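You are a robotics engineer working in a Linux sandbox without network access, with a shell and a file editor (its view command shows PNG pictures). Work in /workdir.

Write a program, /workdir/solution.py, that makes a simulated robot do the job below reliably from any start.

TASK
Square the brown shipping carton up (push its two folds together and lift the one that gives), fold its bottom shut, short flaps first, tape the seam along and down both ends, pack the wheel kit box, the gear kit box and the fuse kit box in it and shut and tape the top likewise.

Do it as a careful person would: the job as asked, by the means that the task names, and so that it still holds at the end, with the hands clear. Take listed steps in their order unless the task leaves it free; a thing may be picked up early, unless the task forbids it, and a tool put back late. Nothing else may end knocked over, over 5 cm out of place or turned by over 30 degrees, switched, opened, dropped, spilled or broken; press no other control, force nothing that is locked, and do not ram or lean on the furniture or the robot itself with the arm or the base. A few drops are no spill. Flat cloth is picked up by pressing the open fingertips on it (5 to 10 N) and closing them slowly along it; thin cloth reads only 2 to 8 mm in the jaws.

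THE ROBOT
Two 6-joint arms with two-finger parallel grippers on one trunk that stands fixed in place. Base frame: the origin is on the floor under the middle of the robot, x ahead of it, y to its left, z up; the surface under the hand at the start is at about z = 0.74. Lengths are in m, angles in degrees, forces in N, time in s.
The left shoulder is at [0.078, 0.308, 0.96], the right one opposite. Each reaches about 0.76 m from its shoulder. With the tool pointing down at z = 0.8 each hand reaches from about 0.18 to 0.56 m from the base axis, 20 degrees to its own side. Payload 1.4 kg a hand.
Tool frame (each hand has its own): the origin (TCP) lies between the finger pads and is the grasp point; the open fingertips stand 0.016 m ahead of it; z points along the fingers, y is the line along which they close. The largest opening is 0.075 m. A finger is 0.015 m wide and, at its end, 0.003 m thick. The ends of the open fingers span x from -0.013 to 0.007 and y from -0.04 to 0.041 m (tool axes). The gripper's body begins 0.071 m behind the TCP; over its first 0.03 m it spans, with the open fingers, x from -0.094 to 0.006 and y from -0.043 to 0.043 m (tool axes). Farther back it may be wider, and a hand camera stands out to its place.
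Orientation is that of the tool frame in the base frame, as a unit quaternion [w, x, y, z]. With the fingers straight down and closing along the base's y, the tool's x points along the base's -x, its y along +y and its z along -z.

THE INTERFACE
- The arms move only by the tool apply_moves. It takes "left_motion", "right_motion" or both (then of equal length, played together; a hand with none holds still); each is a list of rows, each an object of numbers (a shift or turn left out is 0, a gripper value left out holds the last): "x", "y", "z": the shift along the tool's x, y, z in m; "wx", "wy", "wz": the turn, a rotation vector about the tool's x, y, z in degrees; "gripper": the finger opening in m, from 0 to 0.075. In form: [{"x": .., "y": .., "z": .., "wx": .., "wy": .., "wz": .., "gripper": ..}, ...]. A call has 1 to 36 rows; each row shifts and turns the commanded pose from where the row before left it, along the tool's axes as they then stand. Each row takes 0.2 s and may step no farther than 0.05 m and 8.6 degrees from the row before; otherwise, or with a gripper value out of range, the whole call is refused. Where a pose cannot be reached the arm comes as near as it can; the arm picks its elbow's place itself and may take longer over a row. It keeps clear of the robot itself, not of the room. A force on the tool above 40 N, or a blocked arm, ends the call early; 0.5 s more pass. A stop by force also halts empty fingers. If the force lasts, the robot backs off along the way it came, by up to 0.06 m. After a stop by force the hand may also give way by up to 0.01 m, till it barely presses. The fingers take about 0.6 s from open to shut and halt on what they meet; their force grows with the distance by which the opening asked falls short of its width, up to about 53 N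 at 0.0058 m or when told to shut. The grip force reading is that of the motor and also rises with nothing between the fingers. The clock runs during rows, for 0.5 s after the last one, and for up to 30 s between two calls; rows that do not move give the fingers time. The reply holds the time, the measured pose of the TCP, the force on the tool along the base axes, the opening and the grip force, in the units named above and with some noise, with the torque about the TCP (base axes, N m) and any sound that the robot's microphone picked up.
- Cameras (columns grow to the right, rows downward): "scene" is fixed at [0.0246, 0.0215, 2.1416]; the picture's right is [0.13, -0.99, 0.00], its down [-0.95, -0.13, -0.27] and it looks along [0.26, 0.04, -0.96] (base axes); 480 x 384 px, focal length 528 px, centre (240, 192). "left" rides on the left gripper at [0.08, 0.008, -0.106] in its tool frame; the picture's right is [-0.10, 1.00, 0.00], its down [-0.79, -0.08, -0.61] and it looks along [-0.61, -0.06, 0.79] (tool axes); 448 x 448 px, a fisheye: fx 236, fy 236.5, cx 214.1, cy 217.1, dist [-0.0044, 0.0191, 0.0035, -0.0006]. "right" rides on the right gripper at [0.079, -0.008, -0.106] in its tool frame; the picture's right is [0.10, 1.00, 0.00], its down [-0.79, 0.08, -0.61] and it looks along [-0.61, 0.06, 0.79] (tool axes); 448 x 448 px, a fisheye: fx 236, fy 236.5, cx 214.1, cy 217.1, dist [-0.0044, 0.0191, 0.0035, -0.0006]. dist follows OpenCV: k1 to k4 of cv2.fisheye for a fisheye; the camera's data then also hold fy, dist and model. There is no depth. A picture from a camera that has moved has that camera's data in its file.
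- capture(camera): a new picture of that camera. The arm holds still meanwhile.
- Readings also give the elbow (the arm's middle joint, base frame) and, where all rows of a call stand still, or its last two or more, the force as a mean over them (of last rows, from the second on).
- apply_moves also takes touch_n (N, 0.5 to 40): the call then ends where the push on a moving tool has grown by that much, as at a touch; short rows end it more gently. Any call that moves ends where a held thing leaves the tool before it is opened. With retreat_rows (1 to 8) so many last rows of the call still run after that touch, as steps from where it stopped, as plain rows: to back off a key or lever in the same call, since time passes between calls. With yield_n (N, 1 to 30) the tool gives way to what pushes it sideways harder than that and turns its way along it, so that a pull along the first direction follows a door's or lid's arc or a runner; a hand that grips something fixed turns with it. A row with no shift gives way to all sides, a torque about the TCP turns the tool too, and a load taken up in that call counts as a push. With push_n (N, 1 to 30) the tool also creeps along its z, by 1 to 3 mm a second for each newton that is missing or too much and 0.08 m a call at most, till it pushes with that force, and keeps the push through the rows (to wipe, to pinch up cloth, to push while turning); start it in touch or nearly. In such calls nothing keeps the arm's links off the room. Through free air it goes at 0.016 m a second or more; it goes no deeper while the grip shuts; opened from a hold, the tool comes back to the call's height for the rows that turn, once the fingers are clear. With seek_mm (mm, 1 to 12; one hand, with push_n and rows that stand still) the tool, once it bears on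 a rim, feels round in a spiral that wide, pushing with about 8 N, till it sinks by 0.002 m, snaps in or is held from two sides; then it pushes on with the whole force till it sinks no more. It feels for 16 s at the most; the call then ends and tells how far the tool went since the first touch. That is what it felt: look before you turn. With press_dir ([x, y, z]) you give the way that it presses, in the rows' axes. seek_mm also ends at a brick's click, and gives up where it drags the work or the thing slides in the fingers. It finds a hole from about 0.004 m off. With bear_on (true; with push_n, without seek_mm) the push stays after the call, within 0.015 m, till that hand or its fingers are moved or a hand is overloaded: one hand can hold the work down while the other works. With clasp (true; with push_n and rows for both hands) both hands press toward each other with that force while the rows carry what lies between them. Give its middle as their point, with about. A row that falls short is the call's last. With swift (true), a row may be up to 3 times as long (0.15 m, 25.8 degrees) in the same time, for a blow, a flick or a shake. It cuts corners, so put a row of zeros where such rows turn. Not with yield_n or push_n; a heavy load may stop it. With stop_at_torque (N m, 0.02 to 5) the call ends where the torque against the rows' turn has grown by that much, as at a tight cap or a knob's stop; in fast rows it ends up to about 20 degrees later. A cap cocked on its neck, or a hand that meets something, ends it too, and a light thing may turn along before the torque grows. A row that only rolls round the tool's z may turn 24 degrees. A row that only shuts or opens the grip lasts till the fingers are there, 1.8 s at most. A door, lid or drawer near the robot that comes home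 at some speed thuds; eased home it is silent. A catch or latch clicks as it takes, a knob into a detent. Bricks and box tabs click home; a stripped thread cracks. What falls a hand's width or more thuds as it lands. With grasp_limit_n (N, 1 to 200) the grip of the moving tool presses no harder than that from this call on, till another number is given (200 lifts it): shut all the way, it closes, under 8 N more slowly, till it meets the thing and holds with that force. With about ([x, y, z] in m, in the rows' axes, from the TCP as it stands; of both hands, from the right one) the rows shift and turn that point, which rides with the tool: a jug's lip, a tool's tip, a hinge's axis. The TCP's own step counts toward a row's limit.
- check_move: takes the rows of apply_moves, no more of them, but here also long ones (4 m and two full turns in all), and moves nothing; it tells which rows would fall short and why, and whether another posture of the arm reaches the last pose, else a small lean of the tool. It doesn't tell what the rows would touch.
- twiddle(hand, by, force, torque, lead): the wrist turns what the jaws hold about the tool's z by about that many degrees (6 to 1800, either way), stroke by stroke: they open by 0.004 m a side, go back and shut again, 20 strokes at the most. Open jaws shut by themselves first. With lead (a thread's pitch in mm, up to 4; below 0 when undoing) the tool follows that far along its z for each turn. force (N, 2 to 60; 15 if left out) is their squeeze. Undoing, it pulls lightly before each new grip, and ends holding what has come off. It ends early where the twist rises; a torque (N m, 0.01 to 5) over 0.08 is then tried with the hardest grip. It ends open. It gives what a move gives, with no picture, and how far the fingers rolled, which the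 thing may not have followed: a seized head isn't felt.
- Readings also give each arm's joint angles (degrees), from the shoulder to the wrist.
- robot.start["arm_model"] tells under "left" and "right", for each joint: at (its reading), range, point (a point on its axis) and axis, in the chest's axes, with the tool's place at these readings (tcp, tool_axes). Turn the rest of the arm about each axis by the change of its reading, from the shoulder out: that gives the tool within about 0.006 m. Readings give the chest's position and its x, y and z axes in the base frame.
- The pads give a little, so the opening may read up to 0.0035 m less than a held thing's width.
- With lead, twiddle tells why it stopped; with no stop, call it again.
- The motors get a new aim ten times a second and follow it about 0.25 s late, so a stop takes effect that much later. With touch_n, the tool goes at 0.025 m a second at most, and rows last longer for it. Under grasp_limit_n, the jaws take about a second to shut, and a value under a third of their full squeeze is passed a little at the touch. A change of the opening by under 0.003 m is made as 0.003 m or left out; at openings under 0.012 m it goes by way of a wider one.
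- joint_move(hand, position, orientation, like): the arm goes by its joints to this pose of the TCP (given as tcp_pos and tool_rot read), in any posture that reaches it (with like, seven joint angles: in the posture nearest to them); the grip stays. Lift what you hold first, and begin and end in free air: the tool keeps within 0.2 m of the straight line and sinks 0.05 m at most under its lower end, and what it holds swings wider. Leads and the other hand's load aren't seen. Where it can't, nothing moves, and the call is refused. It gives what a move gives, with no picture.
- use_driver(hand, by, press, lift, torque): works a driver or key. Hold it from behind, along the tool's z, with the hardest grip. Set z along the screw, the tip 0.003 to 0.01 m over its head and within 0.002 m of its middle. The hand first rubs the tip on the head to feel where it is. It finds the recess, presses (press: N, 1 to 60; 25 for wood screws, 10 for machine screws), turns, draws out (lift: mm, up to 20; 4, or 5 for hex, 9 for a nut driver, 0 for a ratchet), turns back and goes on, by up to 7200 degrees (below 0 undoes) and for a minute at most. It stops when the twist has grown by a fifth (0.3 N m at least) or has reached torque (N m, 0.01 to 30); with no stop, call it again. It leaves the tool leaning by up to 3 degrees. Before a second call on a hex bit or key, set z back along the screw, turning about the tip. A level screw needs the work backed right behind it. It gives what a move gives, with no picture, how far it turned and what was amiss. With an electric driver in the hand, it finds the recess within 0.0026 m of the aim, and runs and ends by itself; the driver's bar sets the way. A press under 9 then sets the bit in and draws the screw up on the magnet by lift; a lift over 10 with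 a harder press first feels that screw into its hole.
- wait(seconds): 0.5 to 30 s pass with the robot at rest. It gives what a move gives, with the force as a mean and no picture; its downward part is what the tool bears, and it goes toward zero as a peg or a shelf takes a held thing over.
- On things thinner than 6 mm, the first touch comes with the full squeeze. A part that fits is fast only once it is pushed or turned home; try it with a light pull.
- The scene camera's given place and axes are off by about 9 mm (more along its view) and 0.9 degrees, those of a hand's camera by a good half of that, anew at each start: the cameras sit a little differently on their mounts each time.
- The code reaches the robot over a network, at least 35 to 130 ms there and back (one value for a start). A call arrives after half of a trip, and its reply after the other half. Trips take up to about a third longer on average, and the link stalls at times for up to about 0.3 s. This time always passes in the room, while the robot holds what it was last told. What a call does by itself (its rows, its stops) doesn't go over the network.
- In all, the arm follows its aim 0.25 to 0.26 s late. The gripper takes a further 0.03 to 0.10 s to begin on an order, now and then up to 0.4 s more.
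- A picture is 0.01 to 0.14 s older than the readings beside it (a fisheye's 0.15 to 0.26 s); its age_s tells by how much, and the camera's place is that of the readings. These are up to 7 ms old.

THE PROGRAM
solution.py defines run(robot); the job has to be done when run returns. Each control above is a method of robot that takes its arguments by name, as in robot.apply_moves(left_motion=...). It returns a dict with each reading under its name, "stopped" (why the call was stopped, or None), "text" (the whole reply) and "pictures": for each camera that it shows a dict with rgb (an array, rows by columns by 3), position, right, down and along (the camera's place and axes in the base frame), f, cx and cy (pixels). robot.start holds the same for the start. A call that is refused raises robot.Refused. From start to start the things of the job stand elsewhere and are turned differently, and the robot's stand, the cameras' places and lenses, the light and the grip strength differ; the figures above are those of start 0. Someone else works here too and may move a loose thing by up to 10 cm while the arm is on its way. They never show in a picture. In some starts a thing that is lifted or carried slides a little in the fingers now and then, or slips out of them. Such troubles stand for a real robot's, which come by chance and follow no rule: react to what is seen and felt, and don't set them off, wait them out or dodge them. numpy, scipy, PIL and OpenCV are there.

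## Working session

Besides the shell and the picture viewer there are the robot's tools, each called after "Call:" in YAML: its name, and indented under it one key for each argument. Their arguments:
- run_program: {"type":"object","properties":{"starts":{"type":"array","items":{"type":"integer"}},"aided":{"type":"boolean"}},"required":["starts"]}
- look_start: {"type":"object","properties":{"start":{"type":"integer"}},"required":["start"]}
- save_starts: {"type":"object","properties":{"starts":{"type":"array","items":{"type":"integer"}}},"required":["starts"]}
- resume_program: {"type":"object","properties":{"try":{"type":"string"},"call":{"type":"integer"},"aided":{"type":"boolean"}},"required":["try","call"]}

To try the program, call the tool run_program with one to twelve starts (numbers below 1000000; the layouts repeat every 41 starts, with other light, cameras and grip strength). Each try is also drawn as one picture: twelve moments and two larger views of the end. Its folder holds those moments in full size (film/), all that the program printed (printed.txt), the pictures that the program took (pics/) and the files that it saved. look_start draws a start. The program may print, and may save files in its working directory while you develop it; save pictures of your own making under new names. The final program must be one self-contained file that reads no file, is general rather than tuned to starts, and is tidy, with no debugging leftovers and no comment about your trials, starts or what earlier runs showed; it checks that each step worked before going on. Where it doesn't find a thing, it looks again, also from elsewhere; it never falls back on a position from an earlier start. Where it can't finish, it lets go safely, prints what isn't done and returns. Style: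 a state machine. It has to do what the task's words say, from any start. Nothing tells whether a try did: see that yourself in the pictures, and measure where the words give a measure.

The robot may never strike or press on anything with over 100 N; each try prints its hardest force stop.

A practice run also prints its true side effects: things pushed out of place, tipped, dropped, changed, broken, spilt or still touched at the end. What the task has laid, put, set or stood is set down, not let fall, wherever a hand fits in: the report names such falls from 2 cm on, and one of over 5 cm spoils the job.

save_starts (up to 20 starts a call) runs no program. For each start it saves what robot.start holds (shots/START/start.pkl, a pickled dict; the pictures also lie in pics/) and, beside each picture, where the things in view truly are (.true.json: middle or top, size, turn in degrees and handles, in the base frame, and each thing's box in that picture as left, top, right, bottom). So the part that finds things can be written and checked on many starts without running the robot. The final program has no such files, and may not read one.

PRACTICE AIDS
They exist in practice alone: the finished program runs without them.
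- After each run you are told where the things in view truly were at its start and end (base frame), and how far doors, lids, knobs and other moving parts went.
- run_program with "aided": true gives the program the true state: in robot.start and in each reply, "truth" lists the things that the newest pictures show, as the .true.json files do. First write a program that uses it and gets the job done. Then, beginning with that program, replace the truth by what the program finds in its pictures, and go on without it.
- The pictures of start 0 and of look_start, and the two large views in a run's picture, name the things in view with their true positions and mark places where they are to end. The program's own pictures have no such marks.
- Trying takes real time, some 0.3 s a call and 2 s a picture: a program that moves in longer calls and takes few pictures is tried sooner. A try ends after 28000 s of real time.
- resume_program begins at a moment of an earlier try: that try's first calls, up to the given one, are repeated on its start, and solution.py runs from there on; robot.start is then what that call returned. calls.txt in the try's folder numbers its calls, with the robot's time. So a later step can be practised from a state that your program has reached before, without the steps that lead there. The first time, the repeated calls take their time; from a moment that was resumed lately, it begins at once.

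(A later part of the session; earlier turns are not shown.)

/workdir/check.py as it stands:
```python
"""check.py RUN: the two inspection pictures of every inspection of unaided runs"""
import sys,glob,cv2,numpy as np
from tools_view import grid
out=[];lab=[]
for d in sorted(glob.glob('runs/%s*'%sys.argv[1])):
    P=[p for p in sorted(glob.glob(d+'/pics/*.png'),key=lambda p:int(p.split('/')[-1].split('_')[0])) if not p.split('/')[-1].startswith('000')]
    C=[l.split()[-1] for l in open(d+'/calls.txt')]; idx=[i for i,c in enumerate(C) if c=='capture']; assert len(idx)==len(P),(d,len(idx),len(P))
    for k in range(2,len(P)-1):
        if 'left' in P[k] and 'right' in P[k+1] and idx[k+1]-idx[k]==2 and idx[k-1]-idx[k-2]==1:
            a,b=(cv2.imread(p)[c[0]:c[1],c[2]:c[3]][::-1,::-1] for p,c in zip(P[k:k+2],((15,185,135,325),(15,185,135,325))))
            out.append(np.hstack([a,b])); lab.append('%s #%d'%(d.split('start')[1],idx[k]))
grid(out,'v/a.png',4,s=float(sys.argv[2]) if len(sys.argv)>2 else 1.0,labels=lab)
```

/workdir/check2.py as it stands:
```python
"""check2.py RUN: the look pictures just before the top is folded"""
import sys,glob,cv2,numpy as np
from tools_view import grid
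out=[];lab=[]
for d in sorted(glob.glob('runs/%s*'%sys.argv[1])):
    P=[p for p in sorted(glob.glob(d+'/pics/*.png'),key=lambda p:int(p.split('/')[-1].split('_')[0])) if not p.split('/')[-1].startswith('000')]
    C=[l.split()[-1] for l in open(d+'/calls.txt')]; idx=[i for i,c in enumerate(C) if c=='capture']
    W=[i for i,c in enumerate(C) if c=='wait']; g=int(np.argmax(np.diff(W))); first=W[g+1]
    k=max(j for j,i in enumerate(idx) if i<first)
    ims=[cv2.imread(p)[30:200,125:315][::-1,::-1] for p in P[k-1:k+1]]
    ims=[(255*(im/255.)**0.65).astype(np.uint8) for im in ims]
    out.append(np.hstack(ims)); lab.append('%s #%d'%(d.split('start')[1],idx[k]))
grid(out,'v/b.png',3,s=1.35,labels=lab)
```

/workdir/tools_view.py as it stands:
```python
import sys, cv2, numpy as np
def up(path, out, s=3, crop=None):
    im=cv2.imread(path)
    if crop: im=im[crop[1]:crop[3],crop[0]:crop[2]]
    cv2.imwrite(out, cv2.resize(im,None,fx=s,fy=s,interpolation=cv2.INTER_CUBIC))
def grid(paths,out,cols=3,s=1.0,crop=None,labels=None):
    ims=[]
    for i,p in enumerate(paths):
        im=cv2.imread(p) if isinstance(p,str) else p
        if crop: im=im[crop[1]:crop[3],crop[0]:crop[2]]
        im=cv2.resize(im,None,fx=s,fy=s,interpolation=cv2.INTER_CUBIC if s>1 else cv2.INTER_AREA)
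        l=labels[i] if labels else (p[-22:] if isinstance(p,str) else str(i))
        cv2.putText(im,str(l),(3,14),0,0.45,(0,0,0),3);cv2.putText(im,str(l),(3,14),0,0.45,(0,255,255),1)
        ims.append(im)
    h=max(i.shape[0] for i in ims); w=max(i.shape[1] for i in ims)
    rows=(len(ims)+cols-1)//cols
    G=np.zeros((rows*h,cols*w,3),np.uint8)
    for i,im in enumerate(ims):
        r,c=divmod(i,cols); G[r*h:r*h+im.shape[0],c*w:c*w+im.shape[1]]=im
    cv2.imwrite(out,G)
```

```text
truly, at the start (base frame, m): brown shipping carton middle [0.486, -0.192, 0.742], turned -89.0 degrees; wheel kit box middle [0.475, 0.185, 0.765], turned -90.0 degrees; brown shipping carton inside top [0.441, -0.193, 0.818], turned -89.0 degrees; gear kit box middle [0.567, 0.185, 0.768], turned -90.0 degrees; fuse kit box middle [0.387, 0.185, 0.762], turned -90.0 degrees; oak board middle [0.4, 0.44, 0.865], turned -90.0 degrees; battery lead middle [0.494, 0.623, 0.854], turned -90.0 degrees; brown shipping carton front bottom flap middle [0.397, -0.194, 0.742], turned to 0.0 degrees (shut 90.0, open 0.0); brown shipping carton left bottom flap middle [0.4, -0.159, 0.748], turned to 0.0 degrees (shut 90.0, open 0.0); brown shipping carton back bottom flap middle [0.401, -0.344, 0.751], turned to 0.0 degrees (shut 90.0, open 0.0); battery lead middle [0.53, 0.623, 0.854], turned -90.0 degrees; sanding block middle [0.56, 0.4, 0.865], turned -90.0 degrees; brown shipping carton left wall middle [0.485, -0.157, 0.748], turned to 2.0 degrees (shut 90.0, open 0.0); brown shipping carton back wall middle [0.49, -0.342, 0.751], turned to 178.0 degrees (shut 90.0, open 0.0); brown shipping carton front top flap middle [0.575, -0.19, 0.742], turned to 0.0 degrees (shut 90.0, open 0.0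); brown shipping carton left top flap middle [0.57, -0.155, 0.748], turned to 0.0 degrees (shut 90.0, open 0.0)
truly, at the end (base frame, m): brown shipping carton middle [0.495, -0.112, 0.792], turned -49.0 degrees; brown shipping carton left top flap middle [0.39, -0.107, 0.839], turned to 90.0 degrees (shut 90.0, open 0.0); brown shipping carton back top flap middle [0.409, -0.19, 0.843], turned to 90.3 degrees (shut 90.0, open 0.0); brown shipping carton front top flap middle [0.466, -0.137, 0.843], turned to 90.3 degrees (shut 90.0, open 0.0); brown shipping carton left wall middle [0.364, -0.079, 0.792], turned to 88.8 degrees (shut 90.0, open 0.0); brown shipping carton right top flap middle [0.485, -0.22, 0.839], turned to 90.0 degrees (shut 90.0, open 0.0); brown shipping carton back wall middle [0.381, -0.215, 0.792], turned to 91.2 degrees (shut 90.0, open 0.0); brown shipping carton right wall middle [0.511, -0.248, 0.792], turned to 88.8 degrees (shut 90.0, open 0.0); order board middle [0.475, 0.185, 0.744], turned -90.0 degrees; carton leaflet middle [0.749, 0.04, 0.873], turned -88.0 degrees
truly, parts that move: brown shipping carton front bottom flap turns from 90 (shut) to 0 (open) degrees: 0 at the start, -1.6 to 90.5 on the way, 90 at the end; brown shipping carton left bottom flap turns from 90 (shut) to 0 (open) degrees: 0 at the start, 0 to 162.9 on the way, 89.7 at the end; brown shipping carton back bottom flap turns from 90 (shut) to 0 (open) degrees: 0 at the start, -2.1 to 90.5 on the way, 90 at the end; brown shipping carton left wall turns from 90 (shut) to 0 (open) degrees: 2 at the start, 2 to 135 on the way, 88.8 at the end; brown shipping carton back wall turns from 90 (shut) to 0 (open) degrees: 178 at the start, 45 to 178 on the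 way, 91.2 at the end; brown shipping carton front top flap turns from 90 (shut) to 0 (open) degrees: 0 at the start, -9.9 to 90.3 on the way, 90.3 at the end; brown shipping carton left top flap turns from 90 (shut) to 0 (open) degrees: 0 at the start, 0 to 132.1 on the way, 90 at the end; brown shipping carton back top flap turns from 90 (shut) to 0 (open) degrees: 0 at the start, -1.8 to 90.3 on the way, 90.3 at the end

start 188: the program ran to its end; ended at 1208 s after 541 calls; force stops 0; side effects: none; picture: runs/081_start188/film.png
truly, at the start (base frame, m): brown shipping carton middle [0.527, -0.215, 0.742], turned -96.0 degrees; wheel kit box middle [0.525, 0.135, 0.765], turned -90.0 degrees; brown shipping carton inside top [0.483, -0.21, 0.818], turned -96.0 degrees; gear kit box middle [0.617, 0.135, 0.768], turned -90.0 degrees; fuse kit box middle [0.437, 0.135, 0.762], turned -90.0 degrees; oak board middle [0.45, 0.39, 0.865], turned -90.0 degrees; brown shipping carton front bottom flap middle [0.439, -0.205, 0.742], turned to 0.0 degrees (shut 90.0, open 0.0); brown shipping carton left bottom flap middle [0.446, -0.171, 0.748], turned to 0.0 degrees (shut 90.0, open 0.0); brown shipping carton back bottom flap middle [0.422, -0.354, 0.751], turned to 0.0 degrees (shut 90.0, open 0.0); brown shipping carton left wall middle [0.531, -0.18, 0.748], turned to 2.0 degrees (shut 90.0, open 0.0); brown shipping carton back wall middle [0.511, -0.364, 0.751], turned to 178.0 degrees (shut 90.0, open 0.0); battery lead middle [0.544, 0.573, 0.854], turned -90.0 degrees; sanding block middle [0.61, 0.35, 0.865], turned -90.0 degrees; battery lead middle [0.58, 0.573, 0.854], turned -90.0 degrees; brown shipping carton left top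 flap middle [0.615, -0.189, 0.748], turned to 0.0 degrees (shut 90.0, open 0.0); brown shipping carton front top flap middle [0.615, -0.225, 0.742], turned to 0.0 degrees (shut 90.0, open 0.0)
truly, at the end (base frame, m): brown shipping carton middle [0.505, -0.106, 0.792], turned -52.0 degrees; brown shipping carton left top flap middle [0.4, -0.096, 0.839], turned to 90.0 degrees (shut 90.0, open 0.0); brown shipping carton back top flap middle [0.415, -0.179, 0.843], turned to 90.3 degrees (shut 90.0, open 0.0); brown shipping carton front top flap middle [0.475, -0.13, 0.843], turned to 90.3 degrees (shut 90.0, open 0.0); brown shipping carton left wall middle [0.376, -0.067, 0.792], turned to 89.2 degrees (shut 90.0, open 0.0); brown shipping carton right top flap middle [0.49, -0.213, 0.839], turned to 90.0 degrees (shut 90.0, open 0.0); brown shipping carton back wall middle [0.385, -0.203, 0.792], turned to 90.8 degrees (shut 90.0, open 0.0); brown shipping carton right wall middle [0.514, -0.242, 0.792], turned to 89.2 degrees (shut 90.0, open 0.0); order board middle [0.525, 0.135, 0.744], turned -90.0 degrees
truly, parts that move: brown shipping carton front bottom flap turns from 90 (shut) to 0 (open) degrees: 0 at the start, -0.8 to 90.5 on the way, 90 at the end; brown shipping carton left bottom flap turns from 90 (shut) to 0 (open) degrees: 0 at the start, 0 to 163.1 on the way, 89.7 at the end; brown shipping carton back bottom flap turns from 90 (shut) to 0 (open) degrees: 0 at the start, -3.7 to 90.5 on the way, 90 at the end; brown shipping carton left wall turns from 90 (shut) to 0 (open) degrees: 2 at the start, 2 to 135 on the way, 89.2 at the end; brown shipping carton back wall turns from 90 (shut) to 0 (open) degrees: 178 at the start,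 45 to 178 on the way, 90.8 at the end; brown shipping carton left top flap turns from 90 (shut) to 0 (open) degrees: 0 at the start, 0 to 146.2 on the way, 90 at the end; brown shipping carton front top flap turns from 90 (shut) to 0 (open) degrees: 0 at the start, -0.8 to 90.3 on the way, 90.3 at the end; brown shipping carton back top flap turns from 90 (shut) to 0 (open) degrees: 0 at the start, -1.6 to 90.3 on the way, 90.3 at the end
pack: the gear kit box is no longer where it was
put_back: stopped in row 8 (right hand): the held thing left the tool; the commanded pose is now the measured one
put_back: stopped in row 9 (right hand): the held thing left the tool; the commanded pose is now the measured one

start 192: the program ran to its end; ended at 1152 s after 497 calls; force stops 0; side effects: none; picture: runs/081_start192/film.png
truly, at the start (base frame, m): wheel kit box middle [0.475, 0.085, 0.765], turned -90.0 degrees; brown shipping carton inside top [0.487, -0.28, 0.818], turned 85.0 degrees; gear kit box middle [0.567, 0.085, 0.768], turned -90.0 degrees; fuse kit box middle [0.387, 0.085, 0.762], turned -90.0 degrees; oak board middle [0.4, 0.34, 0.865], turned -90.0 degrees; battery lead middle [0.494, 0.523, 0.854], turned -90.0 degrees; brown shipping carton left top flap middle [0.355, -0.304, 0.748], turned to 0.0 degrees (shut 90.0, open 0.0); brown shipping carton front top flap middle [0.354, -0.269, 0.742], turned to 0.0 degrees (shut 90.0, open 0.0); battery lead middle [0.53, 0.523, 0.854], turned -90.0 degrees; sanding block middle [0.56, 0.3, 0.865], turned -90.0 degrees; brown shipping carton back top flap middle [0.366, -0.12, 0.751], turned to 0.0 degrees (shut 90.0, open 0.0); brown shipping carton left wall middle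 [0.439, -0.311, 0.748], turned to 2.0 degrees (shut 90.0, open 0.0); brown shipping carton right top flap middle [0.373, -0.085, 0.744], turned to -0.0 degrees (shut 90.0, open 0.0); brown shipping carton back wall middle [0.454, -0.127, 0.751], turned to 178.0 degrees (shut 90.0, open 0.0); brown shipping carton right wall middle [0.457, -0.092, 0.744], turned to 2.0 degrees (shut 90.0, open 0.0); brown shipping carton left bottom flap middle [0.524, -0.318, 0.748], turned to 0.0 degrees (shut 90.0, open 0.0)
truly, at the end (base frame, m): brown shipping carton middle [0.5, -0.099, 0.792], turned -50.0 degrees; brown shipping carton left top flap middle [0.395, -0.093, 0.839], turned to 90.0 degrees (shut 90.0, open 0.0); brown shipping carton back top flap middle [0.413, -0.175, 0.843], turned to 90.3 degrees (shut 90.0, open 0.0); brown shipping carton front top flap middle [0.471, -0.123, 0.843], turned to 90.3 degrees (shut 90.0, open 0.0); brown shipping carton left wall middle [0.369, -0.064, 0.792], turned to 89.2 degrees (shut 90.0, open 0.0); brown shipping carton right top flap middle [0.49, -0.206, 0.839], turned to 90.0 degrees (shut 90.0, open 0.0); brown shipping carton back wall middle [0.384, -0.2, 0.792], turned to 90.8 degrees (shut 90.0, open 0.0); brown shipping carton right wall middle [0.515, -0.234, 0.792], turned to 89.2 degrees (shut 90.0, open 0.0); order board middle [0.475, 0.085, 0.744], turned -90.0 degrees; oak board middle [0.4, 0.34, 0.865], turned -90.0 degrees; sanding block middle [0.56, 0.3, 0.865], turned -90.0 degrees; carton leaflet middle [0.731, -0.069, 0.873], turned -91.0 degrees
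truly, parts that move: brown shipping carton left top flap turns from 90 (shut) to 0 (open) degrees: 0 at the start, 0 to 146.2 on the way, 90 at the end; brown shipping carton front top flap turns from 90 (shut) to 0 (open) degrees: 0 at the start, -1 to 90.3 on the way, 90.3 at the end; brown shipping carton back top flap turns from 90 (shut) to 0 (open) degrees: 0 at the start, -2 to 90.3 on the way, 90.3 at the end; brown shipping carton left wall turns from 90 (shut) to 0 (open) degrees: 2 at the start, 2 to 135 on the way, 89.2 at the end; brown shipping carton right top flap turns from 90 (shut) to 0 (open) degrees: -0 at the start, -0.1 to 138.8 on the way, 90 at the end; brown shipping carton back wall turns from 90 (shut) to 0 (open) degrees: 178 at the start, 45 to 178 on the way, 90.8 at the end; brown shipping carton right wall turns from 90 (shut) to 0 (open) degrees: 2 at the start, 2 to 90.9 on the way, 89.2 at the end; brown shipping carton left bottom flap turns from 90 (shut) to 0 (open) degrees: 0 at the start, 0 to 163.3 on the way, 89.7 at the end
pack: the wheel kit box is no longer where it was
pack: the fingers missed the wheel kit box
pack: the fingers missed the wheel kit box
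```

```bash
cd /workdir; export OMP_NUM_THREADS=1; cmp solution.py finals/v3.py && echo same; python3 check.py 081; python3 check2.py 081
```

```text
same
```

View /workdir/v/a.png

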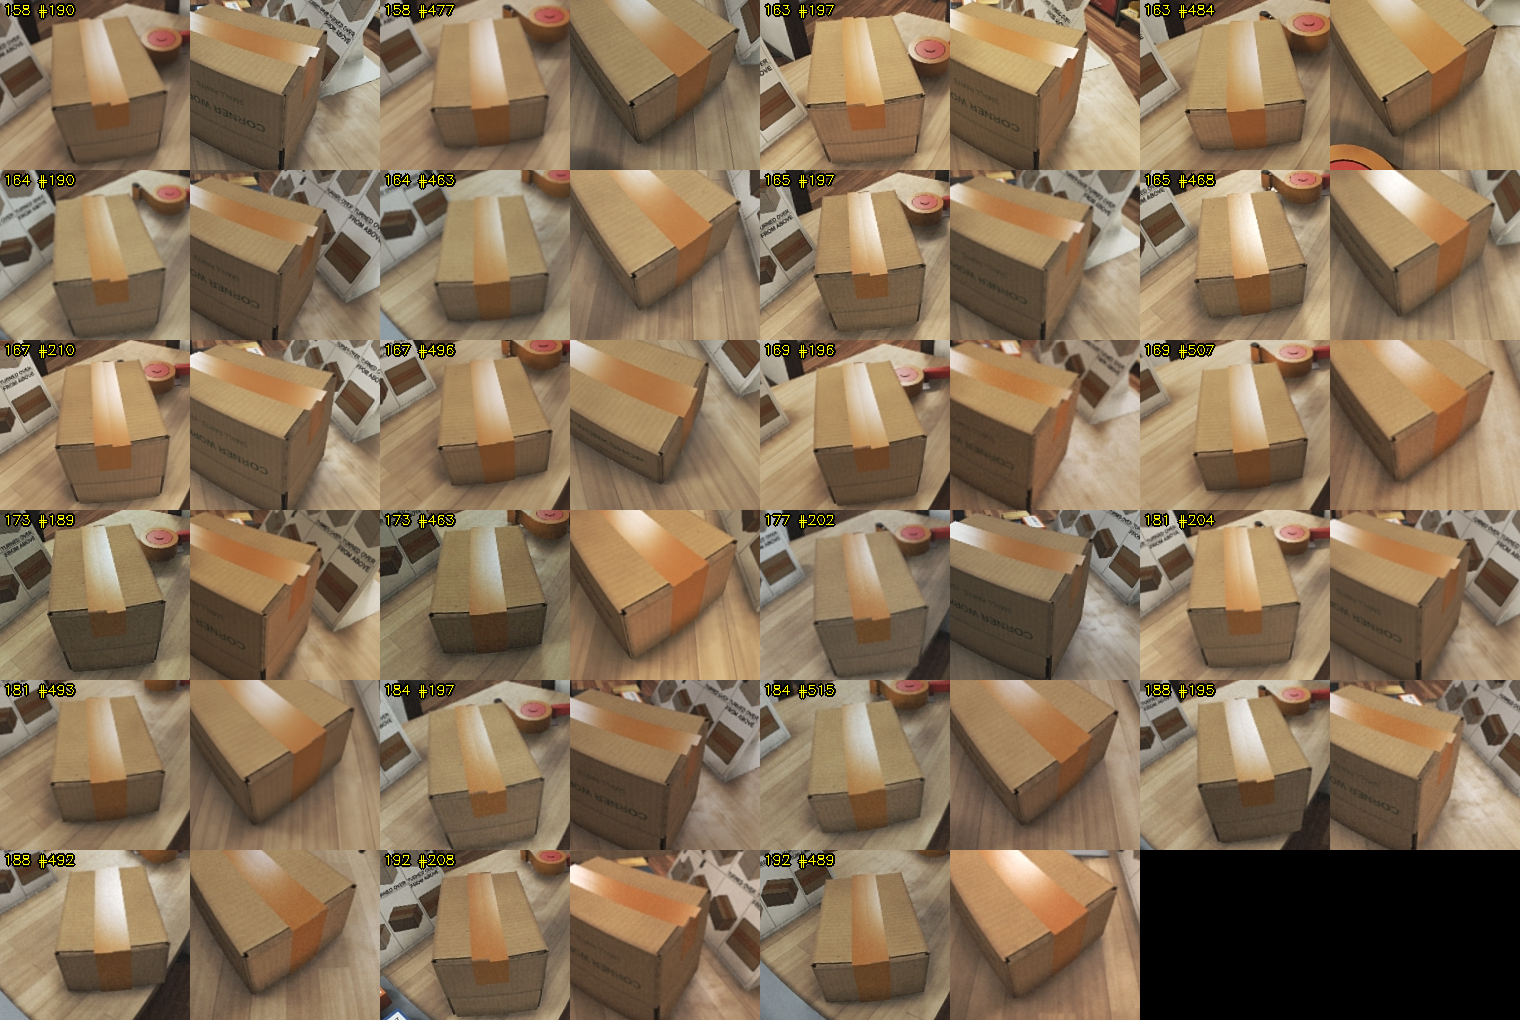

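View /workdir/v/b.png

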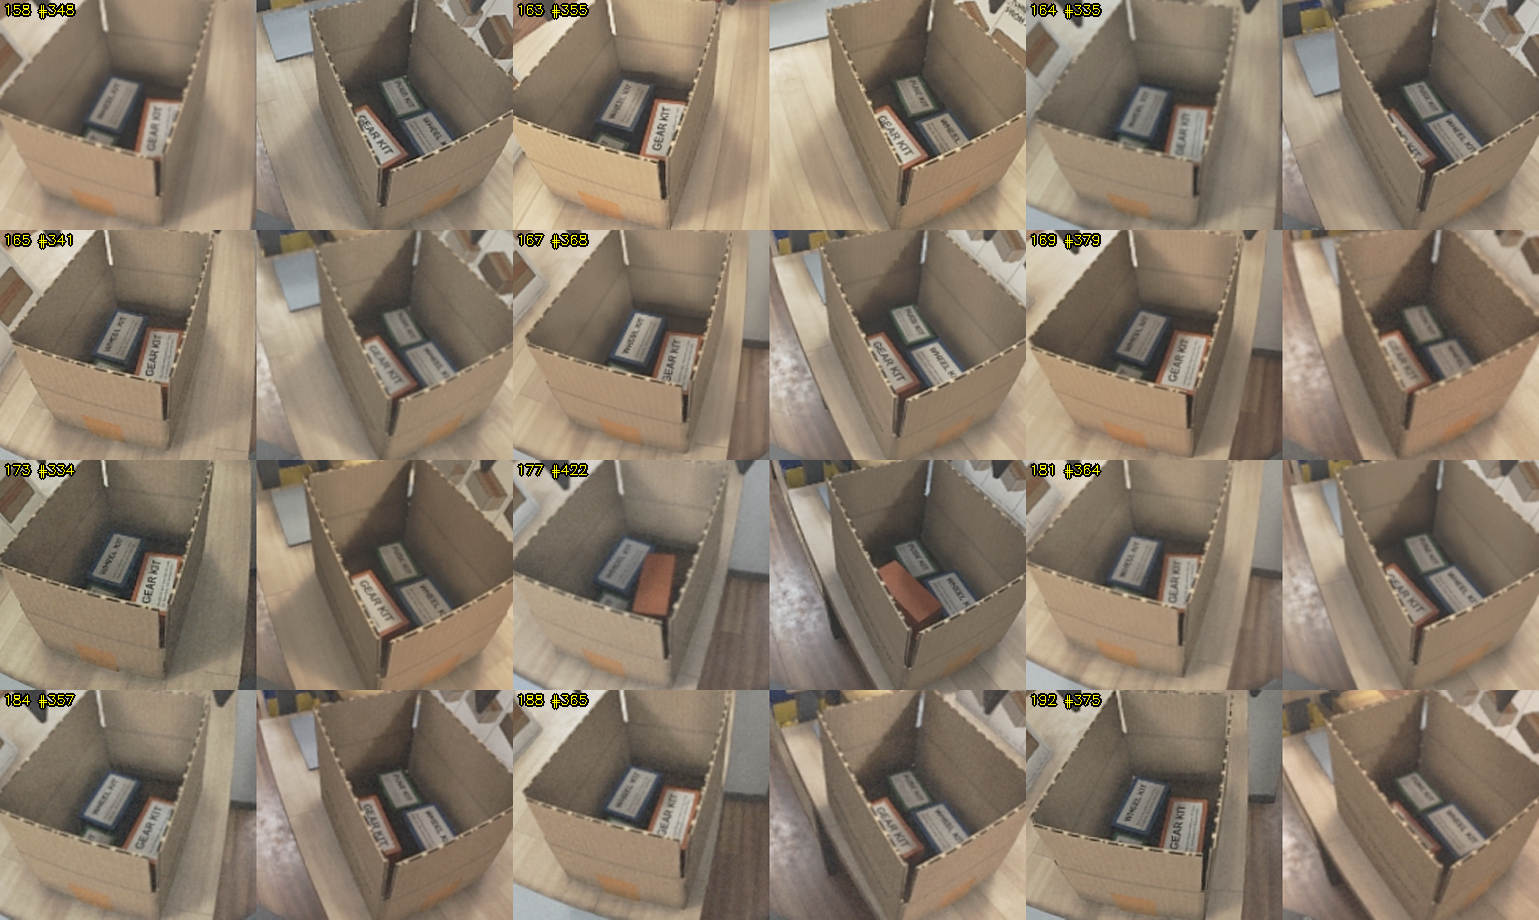

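```bash
cd /workdir && cmp solution.py finals/v3.py && echo same && wc -l src/*.py solution.py && ls && ls -d runs/* 2>/dev/null | tail -20
```

```text
same
   177 src/a_arms.py
   159 src/b_rig.py
   128 src/c_calib.py
   398 src/d_things.py
   468 src/e_skills.py
   307 src/f_job.py
  1637 solution.py
  3274 total
build.sh
camlib.py
check.py
check2.py
core.py
cr.py
data.py
dev.py
dev2.py
dry.py
dry2.py
e1.py
ed.py
ends.sh
exp
finals
geo.py
geo2.py
geo3.py
gl.sh
insp.py
insp_076.pkl
insp_077.pkl
insp_all.pkl
insp_lib.py
kin.py
last.sh
lg.sh
lg2.sh
lib.py
lib0.py
lib1.py
mk.sh
mkinsp.py
mkinsp2.py
old
pics
pt
rl.sh
runs
shots
show.py
sm.sh
solution.py
src
start0
starts.py
sum.sh
t_anchor.py
t_ba.py
t_brace.py
t_cal.py
t_cal2.py
t_camerr.py
t_car.py
t_clasp.py
t_design.py
t_edge.py
t_find.py
t_fit.py
t_gauge.py
t_gun.py
t_gunfit.py
t_hand.py
t_hand2.py
t_hist.py
t_hov.py
t_in.py
t_kit.py
t_lag.py
t_reach.py
t_scan.py
t_see.py
t_self.py
t_shift.py
t_stance.py
t_stand.py
t_stand2.py
t_stiff.py
t_strip.py
t_strip2.py
t_strip3.py
t_strip4.py
t_sur.py
t_table.py
t_tape.py
t_tape2.py
t_tape3.py
t_tape4.py
t_tape5.py
t_z.py
tools_view.py
v
vp.sh
zoom.py
runs/077_start179
runs/077_start185
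runs/077_start191
runs/077_start197
runs/078_start158
runs/078_start161
runs/078_start163
runs/078_start176
runs/081_start158
runs/081_start163
runs/081_start164
runs/081_start165
runs/081_start167
runs/081_start169
runs/081_start173
runs/081_start177
runs/081_start181
runs/081_start184
runs/081_start188
runs/081_start192
```

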